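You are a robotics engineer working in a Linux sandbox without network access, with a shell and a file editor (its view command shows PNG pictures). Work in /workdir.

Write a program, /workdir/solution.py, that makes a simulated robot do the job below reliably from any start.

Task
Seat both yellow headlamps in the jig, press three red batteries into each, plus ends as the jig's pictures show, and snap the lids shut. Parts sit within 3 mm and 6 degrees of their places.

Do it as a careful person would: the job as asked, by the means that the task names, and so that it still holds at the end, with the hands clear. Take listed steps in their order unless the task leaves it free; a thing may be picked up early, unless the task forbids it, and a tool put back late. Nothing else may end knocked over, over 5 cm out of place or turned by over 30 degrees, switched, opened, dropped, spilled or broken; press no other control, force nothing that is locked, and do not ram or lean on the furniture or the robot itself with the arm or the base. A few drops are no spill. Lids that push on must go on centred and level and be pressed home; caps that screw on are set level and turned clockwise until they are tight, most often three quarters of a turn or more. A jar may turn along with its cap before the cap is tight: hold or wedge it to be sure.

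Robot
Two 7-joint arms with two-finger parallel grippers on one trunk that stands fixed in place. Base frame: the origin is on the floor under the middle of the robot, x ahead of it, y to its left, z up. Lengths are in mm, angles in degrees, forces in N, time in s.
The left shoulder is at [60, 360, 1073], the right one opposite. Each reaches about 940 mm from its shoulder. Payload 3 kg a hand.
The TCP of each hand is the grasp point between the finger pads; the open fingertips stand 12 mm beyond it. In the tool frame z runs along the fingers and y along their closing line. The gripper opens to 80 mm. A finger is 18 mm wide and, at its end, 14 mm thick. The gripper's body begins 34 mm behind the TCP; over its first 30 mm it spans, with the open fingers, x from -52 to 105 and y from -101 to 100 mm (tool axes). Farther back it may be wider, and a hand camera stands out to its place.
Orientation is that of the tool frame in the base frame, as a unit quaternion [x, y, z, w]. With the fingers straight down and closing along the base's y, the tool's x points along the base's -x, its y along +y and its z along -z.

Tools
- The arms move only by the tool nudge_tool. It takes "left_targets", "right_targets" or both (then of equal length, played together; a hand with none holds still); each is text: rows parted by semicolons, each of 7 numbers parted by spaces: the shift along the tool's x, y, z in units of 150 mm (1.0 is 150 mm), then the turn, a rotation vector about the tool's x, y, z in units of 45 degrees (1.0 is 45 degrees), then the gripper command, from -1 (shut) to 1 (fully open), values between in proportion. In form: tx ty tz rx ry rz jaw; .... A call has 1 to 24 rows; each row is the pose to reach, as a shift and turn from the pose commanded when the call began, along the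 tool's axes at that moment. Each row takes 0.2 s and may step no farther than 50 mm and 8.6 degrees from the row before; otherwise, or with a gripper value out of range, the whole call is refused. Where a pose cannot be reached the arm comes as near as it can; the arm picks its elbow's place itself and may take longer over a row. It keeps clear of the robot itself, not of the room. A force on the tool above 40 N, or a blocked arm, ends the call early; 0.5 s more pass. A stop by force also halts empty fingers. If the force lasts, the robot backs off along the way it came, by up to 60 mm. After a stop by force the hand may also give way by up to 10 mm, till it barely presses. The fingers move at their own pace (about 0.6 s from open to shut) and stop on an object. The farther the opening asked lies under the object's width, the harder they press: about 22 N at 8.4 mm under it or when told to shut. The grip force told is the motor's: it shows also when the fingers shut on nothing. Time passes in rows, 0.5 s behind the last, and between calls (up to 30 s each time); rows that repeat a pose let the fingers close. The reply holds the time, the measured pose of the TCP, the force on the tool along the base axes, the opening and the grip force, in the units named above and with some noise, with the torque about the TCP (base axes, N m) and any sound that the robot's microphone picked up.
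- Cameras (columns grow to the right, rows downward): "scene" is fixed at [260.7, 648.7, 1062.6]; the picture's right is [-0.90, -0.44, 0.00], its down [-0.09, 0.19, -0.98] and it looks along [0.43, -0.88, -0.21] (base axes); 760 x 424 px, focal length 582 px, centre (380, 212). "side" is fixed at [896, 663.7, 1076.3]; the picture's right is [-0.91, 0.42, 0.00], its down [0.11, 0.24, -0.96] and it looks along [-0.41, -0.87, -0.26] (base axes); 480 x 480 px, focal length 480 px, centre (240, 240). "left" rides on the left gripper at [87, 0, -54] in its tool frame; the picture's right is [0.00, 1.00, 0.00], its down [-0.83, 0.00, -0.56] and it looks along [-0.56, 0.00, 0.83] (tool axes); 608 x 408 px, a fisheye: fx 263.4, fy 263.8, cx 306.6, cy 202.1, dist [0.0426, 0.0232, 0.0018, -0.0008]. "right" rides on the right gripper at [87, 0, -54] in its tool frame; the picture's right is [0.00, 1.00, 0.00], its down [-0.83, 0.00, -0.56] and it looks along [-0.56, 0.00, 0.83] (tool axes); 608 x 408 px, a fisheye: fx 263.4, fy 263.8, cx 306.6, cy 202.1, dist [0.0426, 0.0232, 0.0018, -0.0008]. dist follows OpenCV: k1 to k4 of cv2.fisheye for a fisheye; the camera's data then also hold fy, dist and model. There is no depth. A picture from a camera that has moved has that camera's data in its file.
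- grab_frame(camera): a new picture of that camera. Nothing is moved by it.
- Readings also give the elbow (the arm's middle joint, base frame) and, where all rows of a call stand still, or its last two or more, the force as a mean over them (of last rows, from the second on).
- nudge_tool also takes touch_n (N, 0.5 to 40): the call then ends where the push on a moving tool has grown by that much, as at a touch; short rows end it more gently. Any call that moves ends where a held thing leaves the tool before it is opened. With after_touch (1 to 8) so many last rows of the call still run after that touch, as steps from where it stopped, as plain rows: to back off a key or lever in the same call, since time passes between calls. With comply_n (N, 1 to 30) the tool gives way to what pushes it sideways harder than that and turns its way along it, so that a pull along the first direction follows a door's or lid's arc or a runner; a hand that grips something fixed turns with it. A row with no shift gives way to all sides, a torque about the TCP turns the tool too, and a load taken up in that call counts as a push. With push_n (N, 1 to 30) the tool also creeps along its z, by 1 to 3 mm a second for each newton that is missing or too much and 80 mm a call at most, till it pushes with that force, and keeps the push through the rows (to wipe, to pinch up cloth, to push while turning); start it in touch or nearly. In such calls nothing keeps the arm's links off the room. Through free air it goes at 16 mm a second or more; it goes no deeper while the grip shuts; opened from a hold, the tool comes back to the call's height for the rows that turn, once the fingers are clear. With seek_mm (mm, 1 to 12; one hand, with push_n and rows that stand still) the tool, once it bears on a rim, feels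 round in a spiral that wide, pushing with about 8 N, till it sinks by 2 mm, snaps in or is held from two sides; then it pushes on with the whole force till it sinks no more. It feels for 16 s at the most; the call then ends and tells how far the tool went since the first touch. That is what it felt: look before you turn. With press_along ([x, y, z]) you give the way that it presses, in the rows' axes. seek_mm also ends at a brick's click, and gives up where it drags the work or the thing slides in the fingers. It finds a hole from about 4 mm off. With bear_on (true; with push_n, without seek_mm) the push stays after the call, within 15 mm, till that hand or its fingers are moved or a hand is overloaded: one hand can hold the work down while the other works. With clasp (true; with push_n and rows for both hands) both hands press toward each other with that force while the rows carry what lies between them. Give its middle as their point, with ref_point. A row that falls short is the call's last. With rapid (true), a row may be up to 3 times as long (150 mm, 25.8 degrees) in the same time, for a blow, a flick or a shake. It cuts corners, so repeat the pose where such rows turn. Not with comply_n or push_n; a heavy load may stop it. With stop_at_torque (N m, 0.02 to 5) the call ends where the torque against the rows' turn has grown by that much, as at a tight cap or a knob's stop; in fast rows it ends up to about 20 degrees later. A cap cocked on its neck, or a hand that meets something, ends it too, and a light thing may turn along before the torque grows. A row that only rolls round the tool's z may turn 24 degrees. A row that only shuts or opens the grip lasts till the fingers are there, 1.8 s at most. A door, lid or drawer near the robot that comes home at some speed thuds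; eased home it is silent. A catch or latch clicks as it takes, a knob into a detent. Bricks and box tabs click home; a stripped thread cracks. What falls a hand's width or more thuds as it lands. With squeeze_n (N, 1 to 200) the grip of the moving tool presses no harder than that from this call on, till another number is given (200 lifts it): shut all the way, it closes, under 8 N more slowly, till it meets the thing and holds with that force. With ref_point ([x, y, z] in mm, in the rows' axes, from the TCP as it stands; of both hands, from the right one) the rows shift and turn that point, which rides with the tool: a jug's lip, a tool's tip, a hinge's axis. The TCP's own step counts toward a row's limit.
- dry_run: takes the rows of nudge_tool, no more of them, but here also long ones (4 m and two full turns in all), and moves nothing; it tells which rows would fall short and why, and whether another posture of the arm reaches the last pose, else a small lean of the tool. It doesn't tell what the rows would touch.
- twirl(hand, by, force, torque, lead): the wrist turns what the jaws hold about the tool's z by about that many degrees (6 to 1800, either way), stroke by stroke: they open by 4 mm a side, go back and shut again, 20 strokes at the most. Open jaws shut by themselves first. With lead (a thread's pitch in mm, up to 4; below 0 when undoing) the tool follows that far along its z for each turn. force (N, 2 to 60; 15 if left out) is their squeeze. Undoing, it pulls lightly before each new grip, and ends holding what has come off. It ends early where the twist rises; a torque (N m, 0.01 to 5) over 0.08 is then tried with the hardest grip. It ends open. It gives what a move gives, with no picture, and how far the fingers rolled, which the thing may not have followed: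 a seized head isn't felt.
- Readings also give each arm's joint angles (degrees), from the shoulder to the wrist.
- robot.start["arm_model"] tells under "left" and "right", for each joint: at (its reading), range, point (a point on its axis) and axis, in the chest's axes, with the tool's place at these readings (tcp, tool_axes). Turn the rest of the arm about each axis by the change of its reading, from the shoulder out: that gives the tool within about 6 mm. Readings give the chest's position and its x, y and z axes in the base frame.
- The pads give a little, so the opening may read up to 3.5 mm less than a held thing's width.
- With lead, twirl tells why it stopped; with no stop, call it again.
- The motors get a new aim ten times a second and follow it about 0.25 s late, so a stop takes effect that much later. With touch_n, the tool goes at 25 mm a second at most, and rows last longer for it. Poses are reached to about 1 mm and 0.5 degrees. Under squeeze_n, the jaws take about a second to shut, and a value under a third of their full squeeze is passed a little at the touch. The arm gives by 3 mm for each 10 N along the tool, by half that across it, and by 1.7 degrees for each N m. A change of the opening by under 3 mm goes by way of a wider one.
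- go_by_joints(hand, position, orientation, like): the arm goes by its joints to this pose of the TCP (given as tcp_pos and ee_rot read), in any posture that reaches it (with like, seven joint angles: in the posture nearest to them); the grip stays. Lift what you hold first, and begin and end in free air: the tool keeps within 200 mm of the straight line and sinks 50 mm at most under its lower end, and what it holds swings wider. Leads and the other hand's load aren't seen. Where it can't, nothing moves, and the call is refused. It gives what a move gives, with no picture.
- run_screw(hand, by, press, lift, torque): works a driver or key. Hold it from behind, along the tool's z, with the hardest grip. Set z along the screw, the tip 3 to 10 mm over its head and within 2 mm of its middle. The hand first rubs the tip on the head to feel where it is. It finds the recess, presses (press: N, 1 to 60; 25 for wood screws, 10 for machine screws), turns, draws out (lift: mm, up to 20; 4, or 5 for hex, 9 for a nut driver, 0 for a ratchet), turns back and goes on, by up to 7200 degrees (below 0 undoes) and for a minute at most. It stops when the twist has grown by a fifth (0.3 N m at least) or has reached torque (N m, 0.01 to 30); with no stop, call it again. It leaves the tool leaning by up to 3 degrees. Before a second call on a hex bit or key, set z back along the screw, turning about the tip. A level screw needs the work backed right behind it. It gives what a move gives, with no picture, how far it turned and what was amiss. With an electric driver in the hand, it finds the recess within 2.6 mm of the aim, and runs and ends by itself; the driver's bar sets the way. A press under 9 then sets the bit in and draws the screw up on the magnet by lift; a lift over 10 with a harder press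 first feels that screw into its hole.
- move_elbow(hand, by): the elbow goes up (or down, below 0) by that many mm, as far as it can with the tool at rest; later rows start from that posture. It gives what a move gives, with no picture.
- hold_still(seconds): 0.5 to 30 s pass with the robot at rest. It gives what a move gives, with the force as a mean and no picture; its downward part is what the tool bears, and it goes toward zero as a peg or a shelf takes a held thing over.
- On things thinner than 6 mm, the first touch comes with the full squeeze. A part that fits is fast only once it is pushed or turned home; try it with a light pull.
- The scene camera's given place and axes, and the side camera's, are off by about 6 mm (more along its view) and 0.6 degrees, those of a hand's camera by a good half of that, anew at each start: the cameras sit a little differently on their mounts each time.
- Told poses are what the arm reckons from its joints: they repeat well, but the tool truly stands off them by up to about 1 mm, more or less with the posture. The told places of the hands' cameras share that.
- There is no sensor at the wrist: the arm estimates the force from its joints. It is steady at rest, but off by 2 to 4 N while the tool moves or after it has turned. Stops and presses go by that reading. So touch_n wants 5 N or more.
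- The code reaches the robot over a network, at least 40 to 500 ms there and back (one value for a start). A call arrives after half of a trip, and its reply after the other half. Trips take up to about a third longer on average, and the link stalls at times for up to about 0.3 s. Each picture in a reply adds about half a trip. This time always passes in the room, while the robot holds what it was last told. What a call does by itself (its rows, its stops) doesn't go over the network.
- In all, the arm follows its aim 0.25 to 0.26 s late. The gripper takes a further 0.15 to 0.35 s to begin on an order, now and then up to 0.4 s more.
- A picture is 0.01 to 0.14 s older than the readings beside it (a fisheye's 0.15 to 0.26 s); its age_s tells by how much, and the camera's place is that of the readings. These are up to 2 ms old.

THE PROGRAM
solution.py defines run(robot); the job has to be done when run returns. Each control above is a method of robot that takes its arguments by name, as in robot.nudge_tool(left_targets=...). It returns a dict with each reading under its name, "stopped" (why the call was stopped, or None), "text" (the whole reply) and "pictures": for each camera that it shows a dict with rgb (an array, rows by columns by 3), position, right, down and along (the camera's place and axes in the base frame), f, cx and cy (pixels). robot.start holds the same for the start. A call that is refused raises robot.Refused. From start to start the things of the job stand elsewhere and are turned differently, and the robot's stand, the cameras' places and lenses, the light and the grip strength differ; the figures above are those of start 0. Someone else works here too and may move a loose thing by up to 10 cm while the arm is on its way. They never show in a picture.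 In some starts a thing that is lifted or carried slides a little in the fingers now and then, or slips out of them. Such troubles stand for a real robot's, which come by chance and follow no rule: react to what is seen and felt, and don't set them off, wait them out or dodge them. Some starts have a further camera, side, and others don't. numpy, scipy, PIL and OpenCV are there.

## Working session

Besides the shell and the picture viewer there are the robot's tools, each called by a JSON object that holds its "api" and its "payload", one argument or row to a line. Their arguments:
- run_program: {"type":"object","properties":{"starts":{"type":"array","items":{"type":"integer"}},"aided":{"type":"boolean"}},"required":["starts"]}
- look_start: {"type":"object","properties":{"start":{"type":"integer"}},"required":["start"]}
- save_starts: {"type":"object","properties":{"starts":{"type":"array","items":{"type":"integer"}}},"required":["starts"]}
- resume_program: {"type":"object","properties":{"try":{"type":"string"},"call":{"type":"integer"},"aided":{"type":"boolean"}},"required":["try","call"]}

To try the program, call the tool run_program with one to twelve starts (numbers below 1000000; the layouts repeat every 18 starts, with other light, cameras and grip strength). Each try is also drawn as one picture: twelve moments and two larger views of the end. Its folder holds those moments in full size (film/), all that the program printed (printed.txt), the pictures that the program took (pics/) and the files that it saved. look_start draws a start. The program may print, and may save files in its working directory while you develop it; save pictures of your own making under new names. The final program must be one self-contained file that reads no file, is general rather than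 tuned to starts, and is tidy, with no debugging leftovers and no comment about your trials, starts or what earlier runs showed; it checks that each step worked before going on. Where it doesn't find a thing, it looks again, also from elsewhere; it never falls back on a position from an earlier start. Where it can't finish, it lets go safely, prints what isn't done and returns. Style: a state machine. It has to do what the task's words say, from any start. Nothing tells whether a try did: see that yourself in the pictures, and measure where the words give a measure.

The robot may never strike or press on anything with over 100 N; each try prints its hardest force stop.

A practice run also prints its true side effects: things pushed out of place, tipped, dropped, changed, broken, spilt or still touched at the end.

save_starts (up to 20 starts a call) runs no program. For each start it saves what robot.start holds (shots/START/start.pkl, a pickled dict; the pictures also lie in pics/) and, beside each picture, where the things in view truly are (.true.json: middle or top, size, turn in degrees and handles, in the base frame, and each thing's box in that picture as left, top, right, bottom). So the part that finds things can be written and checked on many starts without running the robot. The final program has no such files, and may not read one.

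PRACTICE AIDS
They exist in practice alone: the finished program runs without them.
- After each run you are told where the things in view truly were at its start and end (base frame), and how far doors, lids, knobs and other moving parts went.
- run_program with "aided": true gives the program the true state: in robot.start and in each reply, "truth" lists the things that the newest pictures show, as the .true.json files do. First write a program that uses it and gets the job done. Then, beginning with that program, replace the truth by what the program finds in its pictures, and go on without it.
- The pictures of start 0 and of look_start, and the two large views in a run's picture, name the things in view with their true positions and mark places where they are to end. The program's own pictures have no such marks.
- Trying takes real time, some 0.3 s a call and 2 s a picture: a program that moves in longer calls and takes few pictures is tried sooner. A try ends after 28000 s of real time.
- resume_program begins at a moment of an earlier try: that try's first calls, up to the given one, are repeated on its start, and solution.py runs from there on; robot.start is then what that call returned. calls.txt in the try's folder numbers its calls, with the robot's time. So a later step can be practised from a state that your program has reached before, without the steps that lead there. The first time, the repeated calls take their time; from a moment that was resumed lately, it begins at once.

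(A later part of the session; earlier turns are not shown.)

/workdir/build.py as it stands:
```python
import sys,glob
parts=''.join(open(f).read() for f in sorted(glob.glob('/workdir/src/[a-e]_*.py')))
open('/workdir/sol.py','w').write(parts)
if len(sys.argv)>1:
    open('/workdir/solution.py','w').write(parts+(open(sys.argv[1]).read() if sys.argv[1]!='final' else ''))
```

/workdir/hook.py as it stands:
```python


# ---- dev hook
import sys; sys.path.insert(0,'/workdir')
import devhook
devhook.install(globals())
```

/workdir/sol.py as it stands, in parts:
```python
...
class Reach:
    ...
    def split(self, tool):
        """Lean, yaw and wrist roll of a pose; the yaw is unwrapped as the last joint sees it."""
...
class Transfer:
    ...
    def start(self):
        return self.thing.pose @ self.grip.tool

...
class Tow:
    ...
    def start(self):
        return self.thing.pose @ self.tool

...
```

```bash
cd /workdir && sed -n 420,800p src/e_job.py
```

```text
        arm.rise(HOVER, step.up())
        return State.CARRY

    def carry(self):
        """Bring the load over its target, and measure both there."""
        arm, step = self.arm, self.step
        self.travel(step.end().shifted(HOVER * Z))
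        view, pose = arm.view(), arm.tool @ step.grip.held.inverse()
        if not arm.holds(step.grip.width):
            raise Setback(f"the {step.thing.kind} is no longer held")
        if not step.place:
            self.notice(view.without(step.thing.boxes(pose) + margin(6)), "battery", 220)
            others = [thing.boxes() for thing in self.loose]
            if others and clearance(carried(step.end(), arm.body(step.grip.width + 8)), np.vstack(others)) < 1:
                raise Setback("the chosen spot is taken")
            return State.SET_DOWN
        if overlook(step.grip.held) > 12 or step.thing.kind == "battery":
            pose, support = step.thing.outline().track(view, pose, SLIDES[step.thing.kind])
            if support < 0.35:
                raise Setback(f"the {step.thing.kind} has shifted in the fingers")
            seen = pose if step.thing.kind == "lamp" else level(pose.p, pose.yaw())
            step.grip = replace(step.grip, held=seen.inverse() @ arm.tool)
        view = view.without(step.thing.boxes(pose))
        if step.thing.kind == "battery":
            self.measure_seat(view, step.place[0])
        else:
            self.measure_jig(view, self.bench.jig, 1.2)
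        step.target = self.target(step.place)
        return State.LAY_BATTERY if step.thing.kind == "battery" else State.SEAT_LAMP

    def lower(self, beyond, tolerance, tries=((0, 0),)):
        """Lower the load till it touches, or to a little beyond its target, and let go there.
        Where it stops too high, it is lifted for the next try: sliding it about would drag the jig along."""
        arm, step = self.arm, self.step
        for x, y in tries:
            tool = step.end().shifted(step.target.R @ (x, y, 0))
            arm.move([tool.shifted(12 * Z)], step=12)
            arm.feel(tool.shifted(-beyond * Z), 6, 2)
            if arm.tool.p[2] <= tool.p[2] + tolerance:
                break
        if not arm.holds(step.grip.width):
            raise Setback(f"the {step.thing.kind} is no longer held")
        if arm.tool.p[2] > tool.p[2] + tolerance:
            raise Setback(f"the {step.thing.kind} stops {arm.tool.p[2] - tool.p[2]:.0f} mm too high")
        arm.set_jaw(step.grip.width + 8)
        arm.load = []
        step.thing.pose, step.thing.seen_from = step.target, math.inf
        self.loose.append(step.thing)
        arm.rise(HOVER + 8)

    def set_down(self):
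        """Put the load on its spot on the bench; it is looked at anew before its next step."""
        self.lower(3, 8)
        print(f"A {self.step.thing.kind} is moved to a handier spot.")
        return State.CHOOSE

    def seat_lamp(self):
        """Lower the lamp into its pocket."""
        self.lower(4, 3, POCKET_TRIES)
        return State.CHECK_LAMP

    def check_lamp(self):
        """See that the lamp sits in its pocket.  Glare can mislead, so a bad view is followed by two others."""
        lamp, (pocket,) = self.step.thing, self.step.place
        for doubts in range(3):
            view = self.look_at(self.arm.name, self.step.target.p, 170, line_of_sight(doubts))
            self.measure_jig(view, self.bench.jig, 2.5)
            lamp.pose, support = OPEN_LAMP.track(view, self.bench.pocket(pocket), np.r_[2, 2, 2, 3, 3, 3])
            offset = self.bench.pocket(pocket).inverse() @ lamp.pose
            if support > 0.4 and np.all(np.abs(offset.p) < (3, 3, 4)) and norm(turn_vector(offset.R)) < 5:
                break
        else:
            raise Setback("the headlamp does not sit in its pocket")
        self.seats[pocket] = Seat(lamp.pose)
        self.loose = [thing for thing in self.loose if thing is not lamp and self.places(thing.kind)]
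        self.bench.occupied.add(pocket)
        self.measure_seat(view, pocket)
        print("A headlamp is seated.")
        return State.CHOOSE

    def lay_battery(self):
        """Let the battery go in its slot, which is inspected next."""
        pocket, slot = self.step.place
        self.lower(0, 2.5)
        self.loose.remove(self.step.thing)
        self.seats[pocket].laid.add(slot)
        self.seats[pocket].inspected = False
        return State.CHOOSE

    def inspect(self):
        """See which slots hold a battery the right way round, and whether any other lies about."""
        seat = self.seats[self.pocket]
        sight = line_of_sight(self.setbacks + seat.doubts if seat.doubts else 0)
        view = self.look_at(self.handy(seat.pose.p), seat.pose.p, 150, sight, jaw=max(self.arm.jaw, 30))
        self.measure_seat(view, self.pocket)
        seen = {slot for slot in SLOTS if self.shows_battery(view, (self.pocket, slot))}
        if seat.laid - seen and seat.doubts < 2:
            seat.doubts += 1
            return State.INSPECT
        seat.laid, seat.pressed, seat.inspected, seat.doubts = seen, seat.pressed & seen, True, 0
        self.notice(view, "battery", 260)
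        return State.CHOOSE

    def press(self, point, height, depth, force):
        """Press a point of the lamp at work with the shut fingertips; tells how far above it they stopped."""
        seat = self.seats[self.pocket]
        planner = self.planner(ignore=seat)
        options = {hand: planner.press(hand, arm.tool, seat.pose, point, height) for hand, arm in self.arms.items()}
        hand = min(options, key=lambda hand: options[hand][0] + 4 * (self.arms[hand] is not self.arm))
        tool = options[hand][1]
        if tool is None:
            raise Setback("no arm can press there")
        self.use(hand)
        if self.arm.jaw > 0:
            self.travel(tool.shifted((height + 15) * Z), 0)
        self.arm.move([tool.shifted(height * Z)], step=12)
        self.arm.feel(tool.shifted(-depth * Z), force, 2)
        gap, clicked = self.arm.tool.p[2] - tool.p[2], "click" in self.arm.reply["text"]
        self.arm.rise(HOVER + 8)
        return gap, clicked

    def press_battery(self):
        """Press a battery down near its minus end, where it rides on the spring."""
        seat = self.seats[self.pocket]
        slot = min(seat.laid - seat.pressed)
        plus = self.polarity[self.pocket, slot]
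        point = np.array([(slot - 1) * SLOT_PITCH - 1.5, -8 * plus, BATTERY_RADIUS - SLOT_DEPTH])
        gap, _ = self.press(point, 14, 7, 14)
        seat.inspected = False
        if gap > 1.8:
            raise Setback(f"the battery stands {gap:.0f} mm proud of its slot")
        seat.pressed.add(slot)
        print("A battery is pressed in.")
        return State.CHOOSE

    def swing_lid(self):
        """Turn the lid over in strokes; the hand turns with it so that the lamp is not lifted."""
        seat = self.seats[self.pocket]
        seat.closing, seat.inspected = True, False
        planner = self.planner(ignore=seat)
        ways = [(hand, yaw) for hand in self.arms for yaw in (180, 0)]
        hand, yaw = max(ways, key=lambda way: len(planner.lid_stroke(*way, seat.pose, seat.lid, LID_PRESS_ANGLE))
                        + 1.5 * (way[0] == self.handy(seat.pose.p)))
        self.use(hand)
        arm, beside = self.arm, False
        while seat.lid > LID_PRESS_ANGLE + 6:
            arc = planner.lid_stroke(hand, yaw, seat.pose, seat.lid, LID_PRESS_ANGLE)
            if len(arc) < 3:
                raise Setback("no arm can turn the lid")
            if beside:
                arm.move(arc[:1])
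            else:
                self.travel(arc[0].shifted((HOVER + 10) * Z), LID_OPENING)
                if arm.feel(arc[0]):
                    raise Setback("the fingers met something on their way to the lid")
            arm.set_jaw(0, squeeze_n=12)
            if not arm.holds(LAMP_LENGTH):
                raise Setback(f"the jaws closed to {arm.width:.0f} mm on the lid")
            if arm.play(arc[1:] + arc[-1:]):
                raise Setback("the lid does not turn freely")
            seat.lid, beside = seat.lid - 4 * (len(arc) - 1), True
            arm.set_jaw(LID_OPENING, squeeze_n=200)
        arm.rise(HOVER + 8)
        return State.CHECK_LID

    def snap_lid(self):
        """Press the lid down on its catch: it has to click or come fully home."""
        seat = self.seats[self.pocket]
        seat.inspected = False
        gap, clicked = self.press(np.array([-12, 0, LID_HEIGHT]), 30, 7, 16)
        seat.latched = clicked or gap < 0.5
        if not seat.latched:
            raise Setback(f"the lid stops {gap:.0f} mm short of its catch")
        return State.CHECK_LID

    def check_lid(self):
        """See from the side how far the lid stands open."""
        seat = self.seats[self.pocket]
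        hand = self.handy(seat.pose.p)
        side = -np.sign(self.arms[hand].reach.shoulder[1]) * (-1) ** seat.doubts
        view = self.look_at(hand, seat.pose @ (10, 0, 10), 170, seat.pose.R @ (0, side, -1.2))
        seat.lid = lid_angle(view, seat.pose)
        if seat.latched and seat.lid > 10 and not seat.doubts:
            seat.doubts += 1
            return State.CHECK_LID
        seat.latched = seat.shut = seat.latched and seat.lid <= 10
        seat.inspected, seat.doubts = True, 0
        if seat.shut:
            print("A lid is snapped shut.")
        return State.CHOOSE

    # ------------------------------------------------------------------------ setbacks and the end

    def recover(self):
        """Get the hand clear.  A load still held is tried again or put aside; all else is looked at anew."""
        arm, step = self.arm, self.step
        if not self.polarity:
            for arm in sorted(self.arms.values(), key=lambda arm: arm is not self.arm):
                arm.move([Pose(arm.reach.watch, attitude(30 * (self.setbacks % 3 - 1)))], 80)
            return State.LOCATE if self.setbacks < 6 else State.GIVE_UP
        if self.thing:
            self.thing.setbacks += 1
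        self.jig_in_doubt |= norm(arm.tool.p - self.bench.jig.p) < 170
        if arm.load and arm.holds(step.grip.width):
            self.back_off()
            if step.thing.setbacks % 2 == 0 or not step.place:
                self.step = self.stage(step.thing, [(0, step.hand, step.grip)]) or step
            return State.CARRY
        if arm.load:
            point = (arm.tool @ step.grip.held.inverse()).p
            step.thing.pose = level(np.r_[point[:2], self.bench.floor(point) + step.thing.rest_height()])
            self.loose.append(step.thing)
        self.let_go()
        for seat in self.seats.values():
            if len(seat.pressed) < len(SLOTS) and norm(seat.pose.p - arm.tool.p) < 150:
                seat.inspected = False
        return State.CHOOSE

    def back_off(self):
        """Rise clear of the things; an arm that has stalled also goes to rest for a fresh posture."""
        if clearance(carried(self.arm.tool, self.arm.body()), self.planner().roomy) < 14:
            self.arm.rise(HOVER)
        if self.stalled:
            self.park()

    def let_go(self):
        """Open the jaws if they press on anything, and get clear."""
        arm = self.arm
        arm.load = []
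        if arm.jaw < arm.width - 3:
            arm.set_jaw(min(arm.width + 8, 80))
        self.back_off()

    def give_up(self):
        """Lower whatever is still held till it touches, and let go."""
        if not self.polarity:
            return None
        if self.arm.load:
            self.arm.feel(self.arm.tool.shifted((self.bench.table.p[2] - self.arm.tool.p[2]) * Z))
        self.let_go()
        return State.FINISH

    def finish(self):
        """Draw both hands clear."""
        for self.arm in self.arms.values():
            self.park()
        return None


def run(robot):
    Job(robot).run()
```

```bash
cd /workdir && cat devhook.py; python build.py hook.py
```

```text
import pickle,time,numpy as np
np.set_printoptions(precision=1,suppress=True,linewidth=200)
def install(G):
    Arm,Job,State,Outline=G['Arm'],G['Job'],G['State'],G['Outline']; norm=G['norm']; tv=G['turn_vector']
    log=open('log.txt','w'); ctx=dict(n=0,state='',job=None,truth=[],calls=0)
    def say(*a): print(*a,file=log,flush=True)
    def picture(self):
        r=self.robot.grab_frame(camera=self.name); ctx['n']+=1; ctx['calls']+=1; ctx['truth']=r.get('truth') or []
        d=dict(r['pictures'][self.name]); d.update(tcp=self.tool.p,R=self.tool.R,w=self.width,truth=ctx['truth'],mount=self.mount_error,hand=self.name,state=ctx['state'])
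        j=ctx['job']
        for t in ctx['truth']:
            if t['name'] in('lithium battery','winter headlamp','lamp jig') and t['centre'][2]<(772 if j and j.bench else 999):
                c=np.array(t['centre']); old=ctx.setdefault(t['name'],[])
                if all(norm(c-o)>4 for o in old):
                    if ctx['n']>2 and not (j.step and getattr(j.step,'target',None) and norm(j.step.target.p-c)<15) and all(norm(x.pose.p[:2]-c[:2])>6 for x in j.loose): say('     MOVED',t['name'],c)
                    old.append(c)
        if j and j.bench: d.update(jig=(j.bench.jig.p,j.bench.jig.R),leaf=j.bench.leaflet and (j.bench.leaflet.p,j.bench.leaflet.R),seats={k:(s.pose.p,s.pose.R,s.lid) for k,s in j.seats.items()})
        pickle.dump(d,open('v%03d.pkl'%ctx['n'],'wb')); say('     pic v%03d'%ctx['n'])
        return r['pictures'][self.name]
    Arm.picture=picture
    oread=Arm.read
    def read(self,reply):
        oread(self,reply)
        if ctx['job']:
            ctx['calls']+=1
            ex=[l for l in reply['text'].split('\n') if l.startswith('heard') or 'reach' in l]
            lean,yaw,_=self.reach.split(self.tool)
            say('     #%d t=%.0f %s'%(ctx['calls'],reply['t'],self.name[0]),self.tool.p,'yaw %.0f lean %.0f'%(yaw,norm(lean)),'f',self.force,'w',self.width,'e%.0f'%reply[self.name+'_elbow'][1],(reply['stopped'] or '')[:90],ex or '')
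    Arm.read=read
    otrack=Outline.track
    def track(self,view,expected,spread):
        pose,sup=otrack(self,view,expected,spread); D=expected.inverse()@pose
        name=[k for k in('OPEN_LAMP','BATTERY') if G[k] is self] or ['JIG']
        say('     track',name[0],pose.p,'d',D.p,tv(D.R),'sup %.2f'%sup,tr({'RIM':'winter headlamp','OPEN_LAMP':'winter headlamp','BATTERY':'lithium battery','JIG':'lamp jig'}[name[0]],pose.p)); return pose,sup
    Outline.track=track
    def tr(name,p):
        c=[t for t in ctx['truth'] if t['name']==name]
        if not c: return ''
        t=min(c,key=lambda t:norm(np.array(t['centre'])-p)); return 'TRUE %s y%s t%s'%(t['centre'],t.get('yaw'),t.get('tilt'))
    otri=G['triangulate']
    def tri(o,v,p):
        q,s=otri(o,v,p); say('     tri',p.p,'->',q.p,'yaw %.0f tilt %.0f'%(q.yaw(),G['angle_between'](q.R[:,2],G['Z'])),s.round(2)*100,tr('lithium battery' if o.round_thing else 'winter headlamp',q.p)); return q,s
    G['triangulate']=tri
    olid=G['lid_angle']
    def lid(v,l):
        a=olid(v,l); say('     lid',a,[(t['centre'],t['now']) for t in ctx['truth'] if t['name']=='winter headlamp lid']); return a
    G['lid_angle']=lid
    opa=G['plus_ahead']
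    def pa(v,b):
        a=opa(v,b); say('     plus %.2f'%a); return a
    G['plus_ahead']=pa
    oplan=Job.plan
    def plan(self,th):
        pickle.dump(dict(jig=(self.bench.jig.p,self.bench.jig.R),leaf=(self.bench.leaflet.p,self.bench.leaflet.R),pol=self.polarity,hand=self.arm.name,k=self.loose.index(th),
            loose=[(t.kind,t.pose.p,t.pose.R,t.setbacks) for t in self.loose],seats={k:(s.pose.p,s.pose.R,s.lid,s.laid) for k,s in self.seats.items()}),open('plan%03d.pkl'%ctx['n'],'wb'))
        t0=time.process_time(); s=oplan(self,th)
        if s is None: say('     plan NONE')
        elif isinstance(s,G['Tow']): say('     plan tow',s.hand,s.stroke,'%.1fs'%(time.process_time()-t0))
        else: say('     plan',s.hand,s.grip.style,'open %.0f'%s.grip.opening,s.place or s.target.p,'cost %.1f'%s.cost,'%.1fs'%(time.process_time()-t0))
        return s
    Job.plan=plan
    import sys,types,copy,os
    m=types.ModuleType('sol'); sys.modules['sol']=m
    for k in('Pose','Bench','Thing','Seat'): G[k].__module__='sol'; setattr(m,k,G[k])
    def save(j):
        d={k:v for k,v in j.__dict__.items() if k not in('robot','arms','arm','last_view','step','thing')}
        d['_arms']={n:(a.jaw,a.mount_error) for n,a in j.arms.items()}; d['_arm']=j.arm.name; d['_n']=ctx['n']
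        pickle.dump(d,open('job%03d.pkl'%ctx['calls'],'wb'))
    if G.get('RESUME'):
        run_,call=G['RESUME']; oinit=Job.__init__
        def init(self,robot):
            st=run_.split('start')[1]; robot.start.setdefault('arm_model',pickle.load(open('/workdir/shots/%d/start.pkl'%(int(st)%18),'rb'))['arm_model']); oinit(self,robot)
        def locate(self):
            d=pickle.load(open('/workdir/runs/%s/job%03d.pkl'%(run_,call),'rb')); ctx['calls']=call; ctx['n']=d.pop('_n')
            for n,(jaw,me) in d.pop('_arms').items(): self.arms[n].jaw,self.arms[n].mount_error=jaw,me
            self.arm=self.arms[d.pop('_arm')]; self.__dict__.update(d); return State.CHOOSE
        Job.__init__,Job.locate=init,locate
    G['say']=say
    def wrap(name):
        f=getattr(Job,name)
        def g(self):
            ctx['job']=self; ctx['state']=name
            if name=='choose': save(self)
            if name=='choose': say('choose@%d'%ctx['calls'],[(t.kind[0],*t.pose.p.round().astype(int).tolist(),t.setbacks) for t in self.loose])
            else: say(name, self.thing.pose.p if name=='look' else '')
            try: return f(self)
            except Exception as e:
                say('  !!',repr(e)); raise
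        setattr(Job,name,g)
    for s in State: wrap(s.value)
```

{"api": "run_program", "payload": {
  "starts": [234114,306182]
}}

```text
start 234114: the program ran to its end; ended at 633 s after 270 calls; force stops 0; side effects: none; picture: runs/040_start234114/film.png
truly, at the start (base frame, mm): winter headlamp middle [777.0, 277.0, 750.0], turned -169.0 degrees; lithium battery middle [586.0, 161.0, 745.0], turned -147.0 degrees; lithium battery middle [591.0, -82.0, 745.0], turned 75.0 degrees; lithium battery middle [819.0, -126.0, 756.0], turned -105.0 degrees; winter headlamp middle [646.0, 286.0, 751.0], turned -119.0 degrees; lithium battery middle [746.0, -297.0, 745.0], turned 158.0 degrees; lithium battery middle [821.0, -262.0, 745.0], turned 9.0 degrees; lithium battery middle [739.0, -230.0, 756.0], turned -103.0 degrees; winter headlamp lid middle [610.0, 306.0, 757.0], turned to 180.0 degrees (shut 0.0, open 180.0); battery contact spring middle [646.0, 312.0, 757.0], slid to -0.0 (shut 0.0, open 3.0); battery contact spring middle [667.0, 300.0, 757.0], slid to -0.0 (shut 0.0, open 3.0); lamp jig middle [717.0, 20.0, 762.0], turned -90.0 degrees; headlamp button middle [664.0, 275.0, 750.0], slid to -0.0 (shut 0.0, open 2.0); lamp kit board middle [725.0, 0.0, 751.0], turned -90.0 degrees; winter headlamp lid middle [769.0, 317.0, 757.0], turned to 180.0 degrees (shut 0.0, open 180.0); headlamp leaflet middle [964.0, -14.0, 873.0], turned -89.0 degrees
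truly, at the end (base frame, mm): winter headlamp middle [735.0, 70.0, 777.0], turned 90.0 degrees; lithium battery middle [735.0, -29.0, 782.0], turned -90.0 degrees; lithium battery middle [747.0, -28.0, 782.0], turned 90.0 degrees; lithium battery middle [723.0, -28.0, 782.0], turned 90.0 degrees; winter headlamp middle [735.0, -28.0, 777.0], turned 90.0 degrees; lithium battery middle [747.0, 71.0, 782.0], turned 90.0 degrees; lithium battery middle [723.0, 71.0, 782.0], turned 90.0 degrees; lithium battery middle [735.0, 69.0, 782.0], turned -90.0 degrees
truly, parts that move: winter headlamp lid turns from 0 (shut) to 180 (open) degrees: 180 at the start, 180 to 180 on the way, 180 at the end; battery contact spring slides from 0 (shut) to 3 (open) mm: -0 at the start, -0 to 1.6 on the way, 1.4 at the end; headlamp button slides from 0 (shut) to 2 (open) mm: -0 at the start, -0 to -0 on the way, -0 at the end; winter headlamp lid turns from 0 (shut) to 180 (open) degrees: 180 at the start, 180 to 180 on the way, 180 at the end; winter headlamp lid turns from 0 (shut) to 180 (open) degrees: 180 at the start, -0 to 180 on the way, -0 at the end; winter headlamp lid turns from 0 (shut) to 180 (open) degrees: 180 at the start, 180 to 180 on the way, 180 at the end; winter headlamp lid turns from 0 (shut) to 180 (open) degrees: 180 at the start, 180 to 180 on the way, 180 at the end; winter headlamp lid turns from 0 (shut) to 180 (open) degrees: 180 at the start, 180 to 180 on the way, 180 at the end
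A battery is moved to a handier spot.
A headlamp is seated.
A headlamp is seated.
A battery is moved to a handier spot.
A battery is pressed in.
A battery is pressed in.
A battery is pressed in.
A battery is pressed in.
A battery is pressed in.
A battery is pressed in.
A lid is snapped shut.
A lid is snapped shut.
Both headlamps are loaded and shut.

start 306182: the program ran to its end; ended at 748 s after 363 calls; force stops 0; side effects: none; picture: runs/040_start306182/film.png
truly, at the start (base frame, mm): winter headlamp middle [804.0, 209.0, 759.0], turned 142.0 degrees; lithium battery middle [756.0, -260.0, 756.0], turned -105.0 degrees; lithium battery middle [914.0, -275.0, 745.0], turned -92.0 degrees; lithium battery middle [624.0, -29.0, 745.0], turned -95.0 degrees; winter headlamp middle [682.0, 224.0, 756.0], turned 164.0 degrees; lithium battery middle [652.0, -155.0, 745.0], turned -105.0 degrees; lithium battery middle [857.0, -1.0, 756.0], turned -93.0 degrees; lithium battery middle [799.0, -323.0, 745.0], turned 143.0 degrees; headlamp button middle [676.0, 204.0, 761.0], slid to -0.0 (shut 0.0, open 2.0); winter headlamp lid middle [694.0, 263.0, 750.0], turned to 179.7 degrees (shut 0.0, open 180.0); lamp jig middle [768.0, -30.0, 762.0], turned -90.0 degrees; lamp kit board middle [775.0, -50.0, 751.0], turned -90.0 degrees; headlamp button middle [791.0, 193.0, 762.0], slid to -0.0 (shut 0.0, open 2.0)
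truly, at the end (base frame, mm): winter headlamp middle [785.0, 21.0, 777.0], turned 90.0 degrees; lithium battery middle [773.0, -78.0, 782.0], turned 90.0 degrees; lithium battery middle [797.0, 22.0, 782.0], turned 90.0 degrees; lithium battery middle [786.0, -79.0, 782.0], turned -90.0 degrees; winter headlamp middle [786.0, -79.0, 777.0], turned 90.0 degrees; lithium battery middle [797.0, -78.0, 782.0], turned 90.0 degrees; lithium battery middle [785.0, 20.0, 782.0], turned -90.0 degrees; lithium battery middle [773.0, 22.0, 782.0], turned 90.0 degrees
truly, parts that move: headlamp button slides from 0 (shut) to 2 (open) mm: -0 at the start, -0 to -0 on the way, -0 at the end; winter headlamp lid turns from 0 (shut) to 180 (open) degrees: 179.7 at the start, -0 to 180 on the way, -0 at the end; winter headlamp lid turns from 0 (shut) to 180 (open) degrees: 180 at the start, 180 to 180 on the way, 180 at the end; winter headlamp lid turns from 0 (shut) to 180 (open) degrees: 179.7 at the start, 179.6 to 179.7 on the way, 179.7 at the end; battery contact spring slides from 0 (shut) to 3 (open) mm: -0 at the start, -0 to 1.6 on the way, 1.4 at the end; winter headlamp lid turns from 0 (shut) to 180 (open) degrees: 180 at the start, 180 to 180 on the way, 180 at the end; winter headlamp lid turns from 0 (shut) to 180 (open) degrees: 180 at the start, 180 to 180 on the way, 180 at the end; winter headlamp lid turns from 0 (shut) to 180 (open) degrees: 179.7 at the start, 179.7 to 179.7 on the way, 179.7 at the end
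Drawing a battery clear of its neighbours.
A battery is moved to a handier spot.
A headlamp is seated.
A headlamp is seated.
A battery is pressed in.
A battery is moved to a handier spot.
A battery is pressed in.
A battery is pressed in.
A battery is pressed in.
Drawing a battery clear of its neighbours.
A battery is no longer where it was seen.
A battery is moved to a handier spot.
A battery is pressed in.
Drawing a battery clear of its neighbours.
A battery is no longer where it was seen.
Drawing a battery clear of its neighbours.
Drawing a battery clear of its neighbours.
A battery is pressed in.
A lid is snapped shut.
A lid is snapped shut.
Both headlamps are loaded and shut.
```

```bash
cd /workdir && tail -5 solution.py && ls runs | tail -4 && for s in 234114 306182; do echo == $s; grep -h "stopped" runs/040_start$s/log.txt | cut -c1-200 | awk '{print}' | head -40; done
```

```text
# ---- dev hook
import sys; sys.path.insert(0,'/workdir')
import devhook
devhook.install(globals())
039_start288176
039_start306182
040_start234114
040_start306182
== 234114
     #26 t=70 r [ 690.6 -130.   765. ] yaw 180 lean 0 f [-0.4  0.4  0.2] w 43.7 e-365 stopped in row 8 (right hand): the force on the tool changed by as much as was asked; the  
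     #43 t=108 l [733.7 -29.1 791.2] yaw -180 lean 2 f [-1.2  0.7  0.9] w 65.2 e249 stopped in row 8 (left hand): the force on the tool changed by as much as was asked; the c 
     #59 t=141 l [733.6  69.7 787.8] yaw -180 lean 1 f [ 0.1 -0.3  2.1] w 65.5 e313 stopped in row 8 (left hand): the force on the tool changed by as much as was asked; the c 
== 306182
     #34 t=77 l [849.9  -0.1 773.4] yaw -180 lean 30 f [-0.5 -0.8 -1.1] w 0.0 e247 stopped in row 6 (left hand): the force on the tool changed by as much as was asked; the c 
     #50 t=107 l [772.6 106.4 765.4] yaw -90 lean 0 f [-0.6  1.   1. ] w 43.7 e280 stopped in row 8 (left hand): the force on the tool changed by as much as was asked; the c 
     #64 t=132 l [782.1  19.7 792.8] yaw -180 lean 15 f [-0.2 -0.7 -0.7] w 65.2 e267 stopped in row 8 (left hand): the force on the tool changed by as much as was asked; the c 
     #80 t=161 l [781.9 -79.9 790.7] yaw -180 lean 25 f [ 1.1 -0.4  1.5] w 65.5 e210 stopped in row 8 (left hand): the force on the tool changed by as much as was asked; the c 
     #121 t=240 r [ 742.6 -213.3  764.2] yaw -90 lean 0 f [-0.3 -0.1  1.6] w 8.9 e-276 stopped in row 8 (right hand): the force on the tool changed by as much as was asked; the  
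     #202 t=400 r [ 908.1 -274.4  761.3] yaw -2 lean 22 f [-0.1  0.1  1.7] w 0.0 e-333 stopped in row 6 (right hand): the force on the tool changed by as much as was asked; the  
     #204 t=404 r [ 906.3 -305.1  759.8] yaw -2 lean 22 f [-0.6 -2.2  2.5] w 0.0 e-347 stopped in row 12 (right hand): the force on the tool changed by as much as was asked; the 
     #251 t=496 r [ 904.7 -295.3  758.6] yaw -1 lean 22 f [ 0.5 -0.2  0.6] w 0.0 e-339 stopped in row 6 (right hand): the force on the tool changed by as much as was asked; the  
     #265 t=528 r [ 913.9 -320.1  760.8] yaw 4 lean 23 f [-2.1  0.   0.3] w 0.0 e-349 stopped in row 6 (right hand): the force on the tool changed by as much as was asked; the  
     #276 t=552 r [ 913.7 -341.1  758.9] yaw 5 lean 22 f [ 0.4 -0.4 -0.6] w 0.0 e-356 stopped in row 6 (right hand): the force on the tool changed by as much as was asked; the  
     #329 t=670 l [779.4  21.  807.7] yaw -180 lean 11 f [ 0.4 -0.1  1.9] w 0.0 e262 stopped in row 19 (left hand): the force on the tool changed by as much as was asked; the  ['heard: click']
     #358 t=738 r [779.5 -79.4 806.9] yaw 180 lean 12 f [1.  0.7 1.1] w 0.0 e-295 stopped in row 19 (right hand): the force on the tool changed by as much as was asked; the ['heard: click']
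```

```bash
cd /workdir && head -5 runs/039_start234114/calls.txt; wc -l runs/039_start234114/calls.txt runs/040_start234114/calls.txt runs/039_start306182/calls.txt runs/040_start306182/calls.txt; diff <(head -60 runs/039_start234114/calls.txt) <(head -60 runs/040_start234114/calls.txt) | head -40
```

```text
1 0.2 s grab_frame
2 1.0 s grab_frame
3 4.1 s nudge_tool
4 5.7 s go_by_joints
5 9.0 s nudge_tool
  269 runs/039_start234114/calls.txt
  270 runs/040_start234114/calls.txt
  353 runs/039_start306182/calls.txt
  363 runs/040_start306182/calls.txt
 1255 total
1c1
< 1 0.2 s grab_frame
---
> 1 0.3 s grab_frame
3,8c3,8
< 3 4.1 s nudge_tool
< 4 5.7 s go_by_joints
< 5 9.0 s nudge_tool
< 6 9.4 s grab_frame
< 7 12.0 s nudge_tool
< 8 14.3 s go_by_joints
---
> 3 4.0 s nudge_tool
> 4 5.8 s go_by_joints
> 5 9.1 s nudge_tool
> 6 9.6 s grab_frame
> 7 12.1 s nudge_tool
> 8 14.4 s go_by_joints
10,60c10,60
< 10 18.1 s grab_frame
< 11 30.3 s nudge_tool
< 12 30.8 s grab_frame
< 13 36.7 s nudge_tool
< 14 39.3 s nudge_tool
< 15 39.8 s grab_frame
< 16 47.0 s nudge_tool
< 17 47.5 s grab_frame
< 18 49.4 s nudge_tool
< 19 51.4 s nudge_tool
< 20 53.7 s nudge_tool
< 21 55.7 s nudge_tool
< 22 60.8 s nudge_tool
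< 23 63.4 s nudge_tool
< 24 63.9 s grab_frame
< 25 66.0 s nudge_tool
< 26 68.6 s nudge_tool
< 27 70.5 s nudge_tool
< 28 72.7 s nudge_tool
< 29 76.5 s nudge_tool
< 30 79.3 s go_by_joints
```

```bash
cd /workdir && cat > solution.py <<'EOF'
def run(robot):
    print("STOPPED:", robot.start.get("stopped"))
    print("\n".join(l for l in robot.start["text"].split("\n") if "tcp_pos" in l or "width" in l or l.startswith("t:") or "stopp" in l))
EOF
sed -n 34,40p runs/039_start234114/calls.txt; sed -n 172,180p runs/039_start234114/calls.txt
```

```text
34 86.9 s grab_frame
35 88.9 s nudge_tool
36 90.6 s nudge_tool
37 93.1 s nudge_tool
38 95.0 s nudge_tool
39 100.2 s nudge_tool
40 101.3 s nudge_tool
172 413.9 s nudge_tool
173 415.4 s nudge_tool
174 415.9 s grab_frame
175 417.7 s nudge_tool
176 419.6 s nudge_tool
177 422.1 s nudge_tool
178 424.2 s nudge_tool
179 429.3 s nudge_tool
180 429.7 s grab_frame
```

{"api": "resume_program", "payload": {
  "try": "039_start234114",
  "call": 177
}}

```text
start 234114: the program ran to its end; ended at 422 s after 0 calls; force stops 1, the hardest at 40 N; side effects: hl battery is still touched; picture: runs/041_start234114/film.png
truly, at the start (base frame, mm): winter headlamp middle [777.0, 277.0, 750.0], turned -169.0 degrees; lithium battery middle [586.0, 161.0, 745.0], turned -147.0 degrees; lithium battery middle [591.0, -82.0, 745.0], turned 75.0 degrees; lithium battery middle [819.0, -126.0, 756.0], turned -105.0 degrees; winter headlamp middle [646.0, 286.0, 751.0], turned -119.0 degrees; lithium battery middle [746.0, -297.0, 745.0], turned 158.0 degrees; lithium battery middle [821.0, -262.0, 745.0], turned 9.0 degrees; lithium battery middle [739.0, -230.0, 756.0], turned -103.0 degrees; winter headlamp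 lid middle [610.0, 306.0, 757.0], turned to 180.0 degrees (shut 0.0, open 180.0); battery contact spring middle [646.0, 312.0, 757.0], slid to -0.0 (shut 0.0, open 3.0); battery contact spring middle [667.0, 300.0, 757.0], slid to -0.0 (shut 0.0, open 3.0); lamp jig middle [717.0, 20.0, 762.0], turned -90.0 degrees; headlamp button middle [664.0, 275.0, 750.0], slid to -0.0 (shut 0.0, open 2.0); lamp kit board middle [725.0, 0.0, 751.0], turned -90.0 degrees; winter headlamp lid middle [769.0, 317.0, 757.0], turned to 180.0 degrees (shut 0.0, open 180.0); headlamp leaflet middle [964.0, -14.0, 873.0], turned -89.0 degrees
truly, at the end (base frame, mm): winter headlamp middle [736.0, 69.0, 777.0], turned 90.0 degrees; lithium battery middle [736.0, -30.0, 782.0], turned -90.0 degrees; lithium battery middle [748.0, -28.0, 782.0], turned 90.0 degrees; lithium battery middle [724.0, -28.0, 782.0], turned 90.0 degrees; winter headlamp middle [736.0, -29.0, 777.0], turned 90.0 degrees; lithium battery middle [746.0, -297.0, 745.0], turned 158.0 degrees; lithium battery middle [821.0, -262.0, 745.0], turned 9.0 degrees; lithium battery middle [736.0, 69.0, 782.0], turned -90.0 degrees; winter headlamp lid middle [777.0, -29.0, 784.0], turned to 180.0 degrees (shut 0.0, open 180.0); headlamp button middle [714.0, -29.0, 776.0], slid to -0.0 (shut 0.0, open 2.0); lamp kit board middle [725.0, 0.0, 751.0], turned -90.0 degrees; headlamp leaflet middle [964.0, -14.0, 873.0], turned -89.0 degrees; lamp jig middle [718.0, 20.0, 762.0], turned -90.0 degrees; winter headlamp lid middle [777.0, 69.0, 784.0], turned to 180.0 degrees (shut 0.0, open 180.0); headlamp button middle [714.0, 69.0, 776.0], slid to -0.0 (shut 0.0, open 2.0)
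truly, parts that move: winter headlamp lid turns from 0 (shut) to 180 (open) degrees: 180 at the start, 180 to 180 on the way, 180 at the end; battery contact spring slides from 0 (shut) to 3 (open) mm: -0 at the start, -0 to 1.6 on the way, 1.4 at the end; headlamp button slides from 0 (shut) to 2 (open) mm: -0 at the start, -0 to -0 on the way, -0 at the end; winter headlamp lid turns from 0 (shut) to 180 (open) degrees: 180 at the start, 180 to 180 on the way, 180 at the end; winter headlamp lid turns from 0 (shut) to 180 (open) degrees: 180 at the start, 180 to 180 on the way, 180 at the end; winter headlamp lid turns from 0 (shut) to 180 (open) degrees: 180 at the start, 180 to 180 on the way, 180 at the end; winter headlamp lid turns from 0 (shut) to 180 (open) degrees: 180 at the start, 180 to 180 on the way, 180 at the end; winter headlamp lid turns from 0 (shut) to 180 (open) degrees: 180 at the start, 180 to 180 on the way, 180 at the end
STOPPED: None
t: 422.1
left_tcp_pos: [449.8, 349.9, 1029.8]
left_gripper_width: 30.0
right_tcp_pos: [821.2, -261.7, 754.9]
right_gripper_width: 43.7
```

{"api": "resume_program", "payload": {
  "try": "039_start234114",
  "call": 37
}}

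```text
start 234114: the program ran to its end; ended at 93 s after 0 calls; force stops 0; side effects: hl lamp is still touched; picture: runs/042_start234114/film.png
truly, at the start (base frame, mm): winter headlamp middle [777.0, 277.0, 750.0], turned -169.0 degrees; lithium battery middle [586.0, 161.0, 745.0], turned -147.0 degrees; lithium battery middle [591.0, -82.0, 745.0], turned 75.0 degrees; lithium battery middle [819.0, -126.0, 756.0], turned -105.0 degrees; winter headlamp middle [646.0, 286.0, 751.0], turned -119.0 degrees; lithium battery middle [746.0, -297.0, 745.0], turned 158.0 degrees; lithium battery middle [821.0, -262.0, 745.0], turned 9.0 degrees; lithium battery middle [739.0, -230.0, 756.0], turned -103.0 degrees; winter headlamp lid middle [610.0, 306.0, 757.0], turned to 180.0 degrees (shut 0.0, open 180.0); battery contact spring middle [646.0, 312.0, 757.0], slid to -0.0 (shut 0.0, open 3.0); battery contact spring middle [667.0, 300.0, 757.0], slid to -0.0 (shut 0.0, open 3.0); lamp jig middle [717.0, 20.0, 762.0], turned -90.0 degrees; headlamp button middle [664.0, 275.0, 750.0], slid to -0.0 (shut 0.0, open 2.0); lamp kit board middle [725.0, 0.0, 751.0], turned -90.0 degrees; winter headlamp lid middle [769.0, 317.0, 757.0], turned to 180.0 degrees (shut 0.0, open 180.0); headlamp leaflet middle [964.0, -14.0, 873.0], turned -89.0 degrees
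truly, at the end (base frame, mm): winter headlamp middle [777.0, 277.0, 750.0], turned -169.0 degrees; lithium battery middle [586.0, 161.0, 745.0], turned -147.0 degrees; lithium battery middle [591.0, -82.0, 745.0], turned 75.0 degrees; lithium battery middle [695.0, -130.0, 756.0], turned 90.0 degrees; winter headlamp middle [646.0, 286.0, 751.0], turned -119.0 degrees; lithium battery middle [746.0, -297.0, 745.0], turned 158.0 degrees; lithium battery middle [821.0, -262.0, 745.0], turned 9.0 degrees; lithium battery middle [739.0, -230.0, 756.0], turned -103.0 degrees; winter headlamp lid middle [610.0, 306.0, 757.0], turned to 180.0 degrees (shut 0.0, open 180.0); winter headlamp lid middle [769.0, 317.0, 757.0], turned to 180.0 degrees (shut 0.0, open 180.0); lamp jig middle [718.0, 20.0, 762.0], turned -90.0 degrees; lamp kit board middle [725.0, 0.0, 751.0], turned -90.0 degrees; headlamp leaflet middle [964.0, -14.0, 873.0], turned -89.0 degrees
truly, parts that move: winter headlamp lid turns from 0 (shut) to 180 (open) degrees: 180 at the start, 180 to 180 on the way, 180 at the end; battery contact spring slides from 0 (shut) to 3 (open) mm: -0 at the start, -0 to -0 on the way, -0 at the end; headlamp button slides from 0 (shut) to 2 (open) mm: -0 at the start, -0 to -0 on the way, -0 at the end; winter headlamp lid turns from 0 (shut) to 180 (open) degrees: 180 at the start, 180 to 180 on the way, 180 at the end; winter headlamp lid turns from 0 (shut) to 180 (open) degrees: 180 at the start, 180 to 180 on the way, 180 at the end
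STOPPED: None
t: 93.1
left_tcp_pos: [645.7, 285.3, 764.9]
left_gripper_width: 65.2
right_tcp_pos: [449.9, -349.6, 1029.8]
right_gripper_width: 52.6
```

```bash
cd /workdir && python - <<'EOF'
import re
def rd(r): 
    L=[l.split() for l in open('runs/%s/calls.txt'%r)]
    return [(int(a[0]),float(a[1]),a[3]) for a in L]
A,B=rd('039_start234114'),rd('040_start234114')
log={int(m.group(1)):l.strip() for l in open('runs/040_start234114/log.txt') if (m:=re.match(r'\s+#(\d+)',l))}
for k in range(1,178):
    da,db=A[k][1]-A[k-1][1],B[k][1]-B[k-1][1]
    if A[k][2]!=B[k][2] or abs(da-db)>0.45: print(k+1,A[k][2],B[k][2],'%.1f %.1f'%(da,db),log.get(k+1,'')[:110])
EOF
```

```text
11 nudge_tool nudge_tool 12.2 14.0 #11 t=32 r [752.6  40.1 908.8] yaw 120 lean 12 f [4.6 0.7 3.5] w 80.1 e-254
76 nudge_tool nudge_tool 1.5 2.4 #76 t=177 l [649.4 149.7 764.1] yaw -0 lean 0 f [ 2.  -0.1 -1.7] w 18.8 e268
100 nudge_tool nudge_tool 5.0 5.5 #100 t=232 l [564.6 160.2 956.4] yaw -90 lean 0 f [ 1.7  1.7 -0.4] w 30.0 e332
119 nudge_tool nudge_tool 3.2 2.6 #119 t=271 r [727.4 -37.  829.9] yaw 180 lean 12 f [ 1.2  0.3 -1.7] w 0.0 e-255
125 nudge_tool nudge_tool 34.3 4.8 #125 t=285 r [540.5 -66.7 847.2] yaw 164 lean 0 f [-0.5  1.   0.2] w 79.8 e-283
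127 nudge_tool nudge_tool 5.6 3.6 #127 t=290 r [591.6 -81.7 785.1] yaw 165 lean 0 f [ 0.1  0.5 -0.2] w 56.8 e-276
141 nudge_tool nudge_tool 2.6 3.5 #141 t=315 r [752.4 -37.1 828.8] yaw 180 lean 12 f [ 0.2 -1.  -1.2] w 0.0 e-254
147 nudge_tool nudge_tool 6.4 7.3 #147 t=332 r [ 773.6 -209.1  861.9] yaw 18 lean 0 f [-2.7 -1.2 -3.5] w 79.8 e-266
150 nudge_tool nudge_tool 2.6 3.1 #150 t=338 r [ 739.3 -231.1  796.9] yaw -13 lean 0 f [-4.9 -0.3 -3.2] w 56.8 e-250
170 nudge_tool nudge_tool 5.4 6.1 #170 t=383 r [ 854.  -303.9  846.2] yaw -51 lean 0 f [-1.1 -0.7 -2.9] w 80.1 e-311
172 nudge_tool nudge_tool 5.9 5.2 #172 t=388 r [ 821.1 -263.9  787.8] yaw -81 lean 40 f [-4.7  0.2 -4.3] w 57.1 e-356
173 nudge_tool grab_frame 1.5 0.5 
174 grab_frame nudge_tool 0.5 1.9 #174 t=391 r [ 821.  -263.5  771.7] yaw -81 lean 40 f [-3.3  1.4 -3.8] w 57.1 e-358
177 nudge_tool nudge_tool 2.5 1.9 #177 t=396 r [ 821.4 -264.1  787.6] yaw -81 lean 40 f [-0.9 -1.6 -0.8] w 43.7 e-358
178 nudge_tool nudge_tool 2.1 5.1 #178 t=402 r [717.7  70.1 833.9] yaw -0 lean 0 f [1.7 0.  2.8] w 43.7 e-168
```

{"api": "resume_program", "payload": {
  "try": "039_start234114",
  "call": 76
}}

```text
start 234114: the program ran to its end; ended at 176 s after 0 calls; force stops 0; side effects: none; picture: runs/043_start234114/film.png
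truly, at the start (base frame, mm): winter headlamp middle [777.0, 277.0, 750.0], turned -169.0 degrees; lithium battery middle [586.0, 161.0, 745.0], turned -147.0 degrees; lithium battery middle [591.0, -82.0, 745.0], turned 75.0 degrees; lithium battery middle [819.0, -126.0, 756.0], turned -105.0 degrees; winter headlamp middle [646.0, 286.0, 751.0], turned -119.0 degrees; lithium battery middle [746.0, -297.0, 745.0], turned 158.0 degrees; lithium battery middle [821.0, -262.0, 745.0], turned 9.0 degrees; lithium battery middle [739.0, -230.0, 756.0], turned -103.0 degrees; winter headlamp lid middle [610.0, 306.0, 757.0], turned to 180.0 degrees (shut 0.0, open 180.0); battery contact spring middle [646.0, 312.0, 757.0], slid to -0.0 (shut 0.0, open 3.0); battery contact spring middle [667.0, 300.0, 757.0], slid to -0.0 (shut 0.0, open 3.0); lamp jig middle [717.0, 20.0, 762.0], turned -90.0 degrees; headlamp button middle [664.0, 275.0, 750.0], slid to -0.0 (shut 0.0, open 2.0); lamp kit board middle [725.0, 0.0, 751.0], turned -90.0 degrees; winter headlamp lid middle [769.0, 317.0, 757.0], turned to 180.0 degrees (shut 0.0, open 180.0); headlamp leaflet middle [964.0, -14.0, 873.0], turned -89.0 degrees
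truly, at the end (base frame, mm): winter headlamp middle [735.0, 70.0, 777.0], turned 91.0 degrees; lithium battery middle [649.0, 150.0, 756.0], turned 0.0 degrees; lithium battery middle [591.0, -82.0, 745.0], turned 75.0 degrees; lithium battery middle [695.0, -130.0, 756.0], turned 90.0 degrees; winter headlamp middle [735.0, -30.0, 777.0], turned 90.0 degrees; lithium battery middle [746.0, -297.0, 745.0], turned 158.0 degrees; lithium battery middle [821.0, -262.0, 745.0], turned 9.0 degrees; lithium battery middle [739.0, -230.0, 756.0], turned -103.0 degrees; headlamp button middle [714.0, 70.0, 776.0], slid to -0.0 (shut 0.0, open 2.0); lamp jig middle [718.0, 20.0, 762.0], turned -90.0 degrees; winter headlamp lid middle [776.0, 70.0, 784.0], turned to 180.0 degrees (shut 0.0, open 180.0); lamp kit board middle [725.0, 0.0, 751.0], turned -90.0 degrees; battery contact spring middle [735.0, -6.0, 784.0], slid to -0.0 (shut 0.0, open 3.0); headlamp button middle [714.0, -30.0, 776.0], slid to -0.0 (shut 0.0, open 2.0); battery contact spring middle [723.0, -53.0, 784.0], slid to -0.0 (shut 0.0, open 3.0); winter headlamp lid middle [776.0, -29.0, 784.0], turned to 180.0 degrees (shut 0.0, open 180.0)
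truly, parts that move: winter headlamp lid turns from 0 (shut) to 180 (open) degrees: 180 at the start, 180 to 180 on the way, 180 at the end; battery contact spring slides from 0 (shut) to 3 (open) mm: -0 at the start, -0 to -0 on the way, -0 at the end; headlamp button slides from 0 (shut) to 2 (open) mm: -0 at the start, -0 to -0 on the way, -0 at the end; winter headlamp lid turns from 0 (shut) to 180 (open) degrees: 180 at the start, 180 to 180 on the way, 180 at the end; winter headlamp lid turns from 0 (shut) to 180 (open) degrees: 180 at the start, 180 to 180 on the way, 180 at the end; winter headlamp lid turns from 0 (shut) to 180 (open) degrees: 180 at the start, 180 to 180 on the way, 180 at the end; winter headlamp lid turns from 0 (shut) to 180 (open) degrees: 180 at the start, 180 to 180 on the way, 180 at the end; winter headlamp lid turns from 0 (shut) to 180 (open) degrees: 180 at the start, 180 to 180 on the way, 180 at the end
STOPPED: None
t: 175.7
left_tcp_pos: [649.1, 150.0, 767.2]
left_gripper_width: 18.8
right_tcp_pos: [449.8, -349.6, 1029.8]
right_gripper_width: 52.6
```

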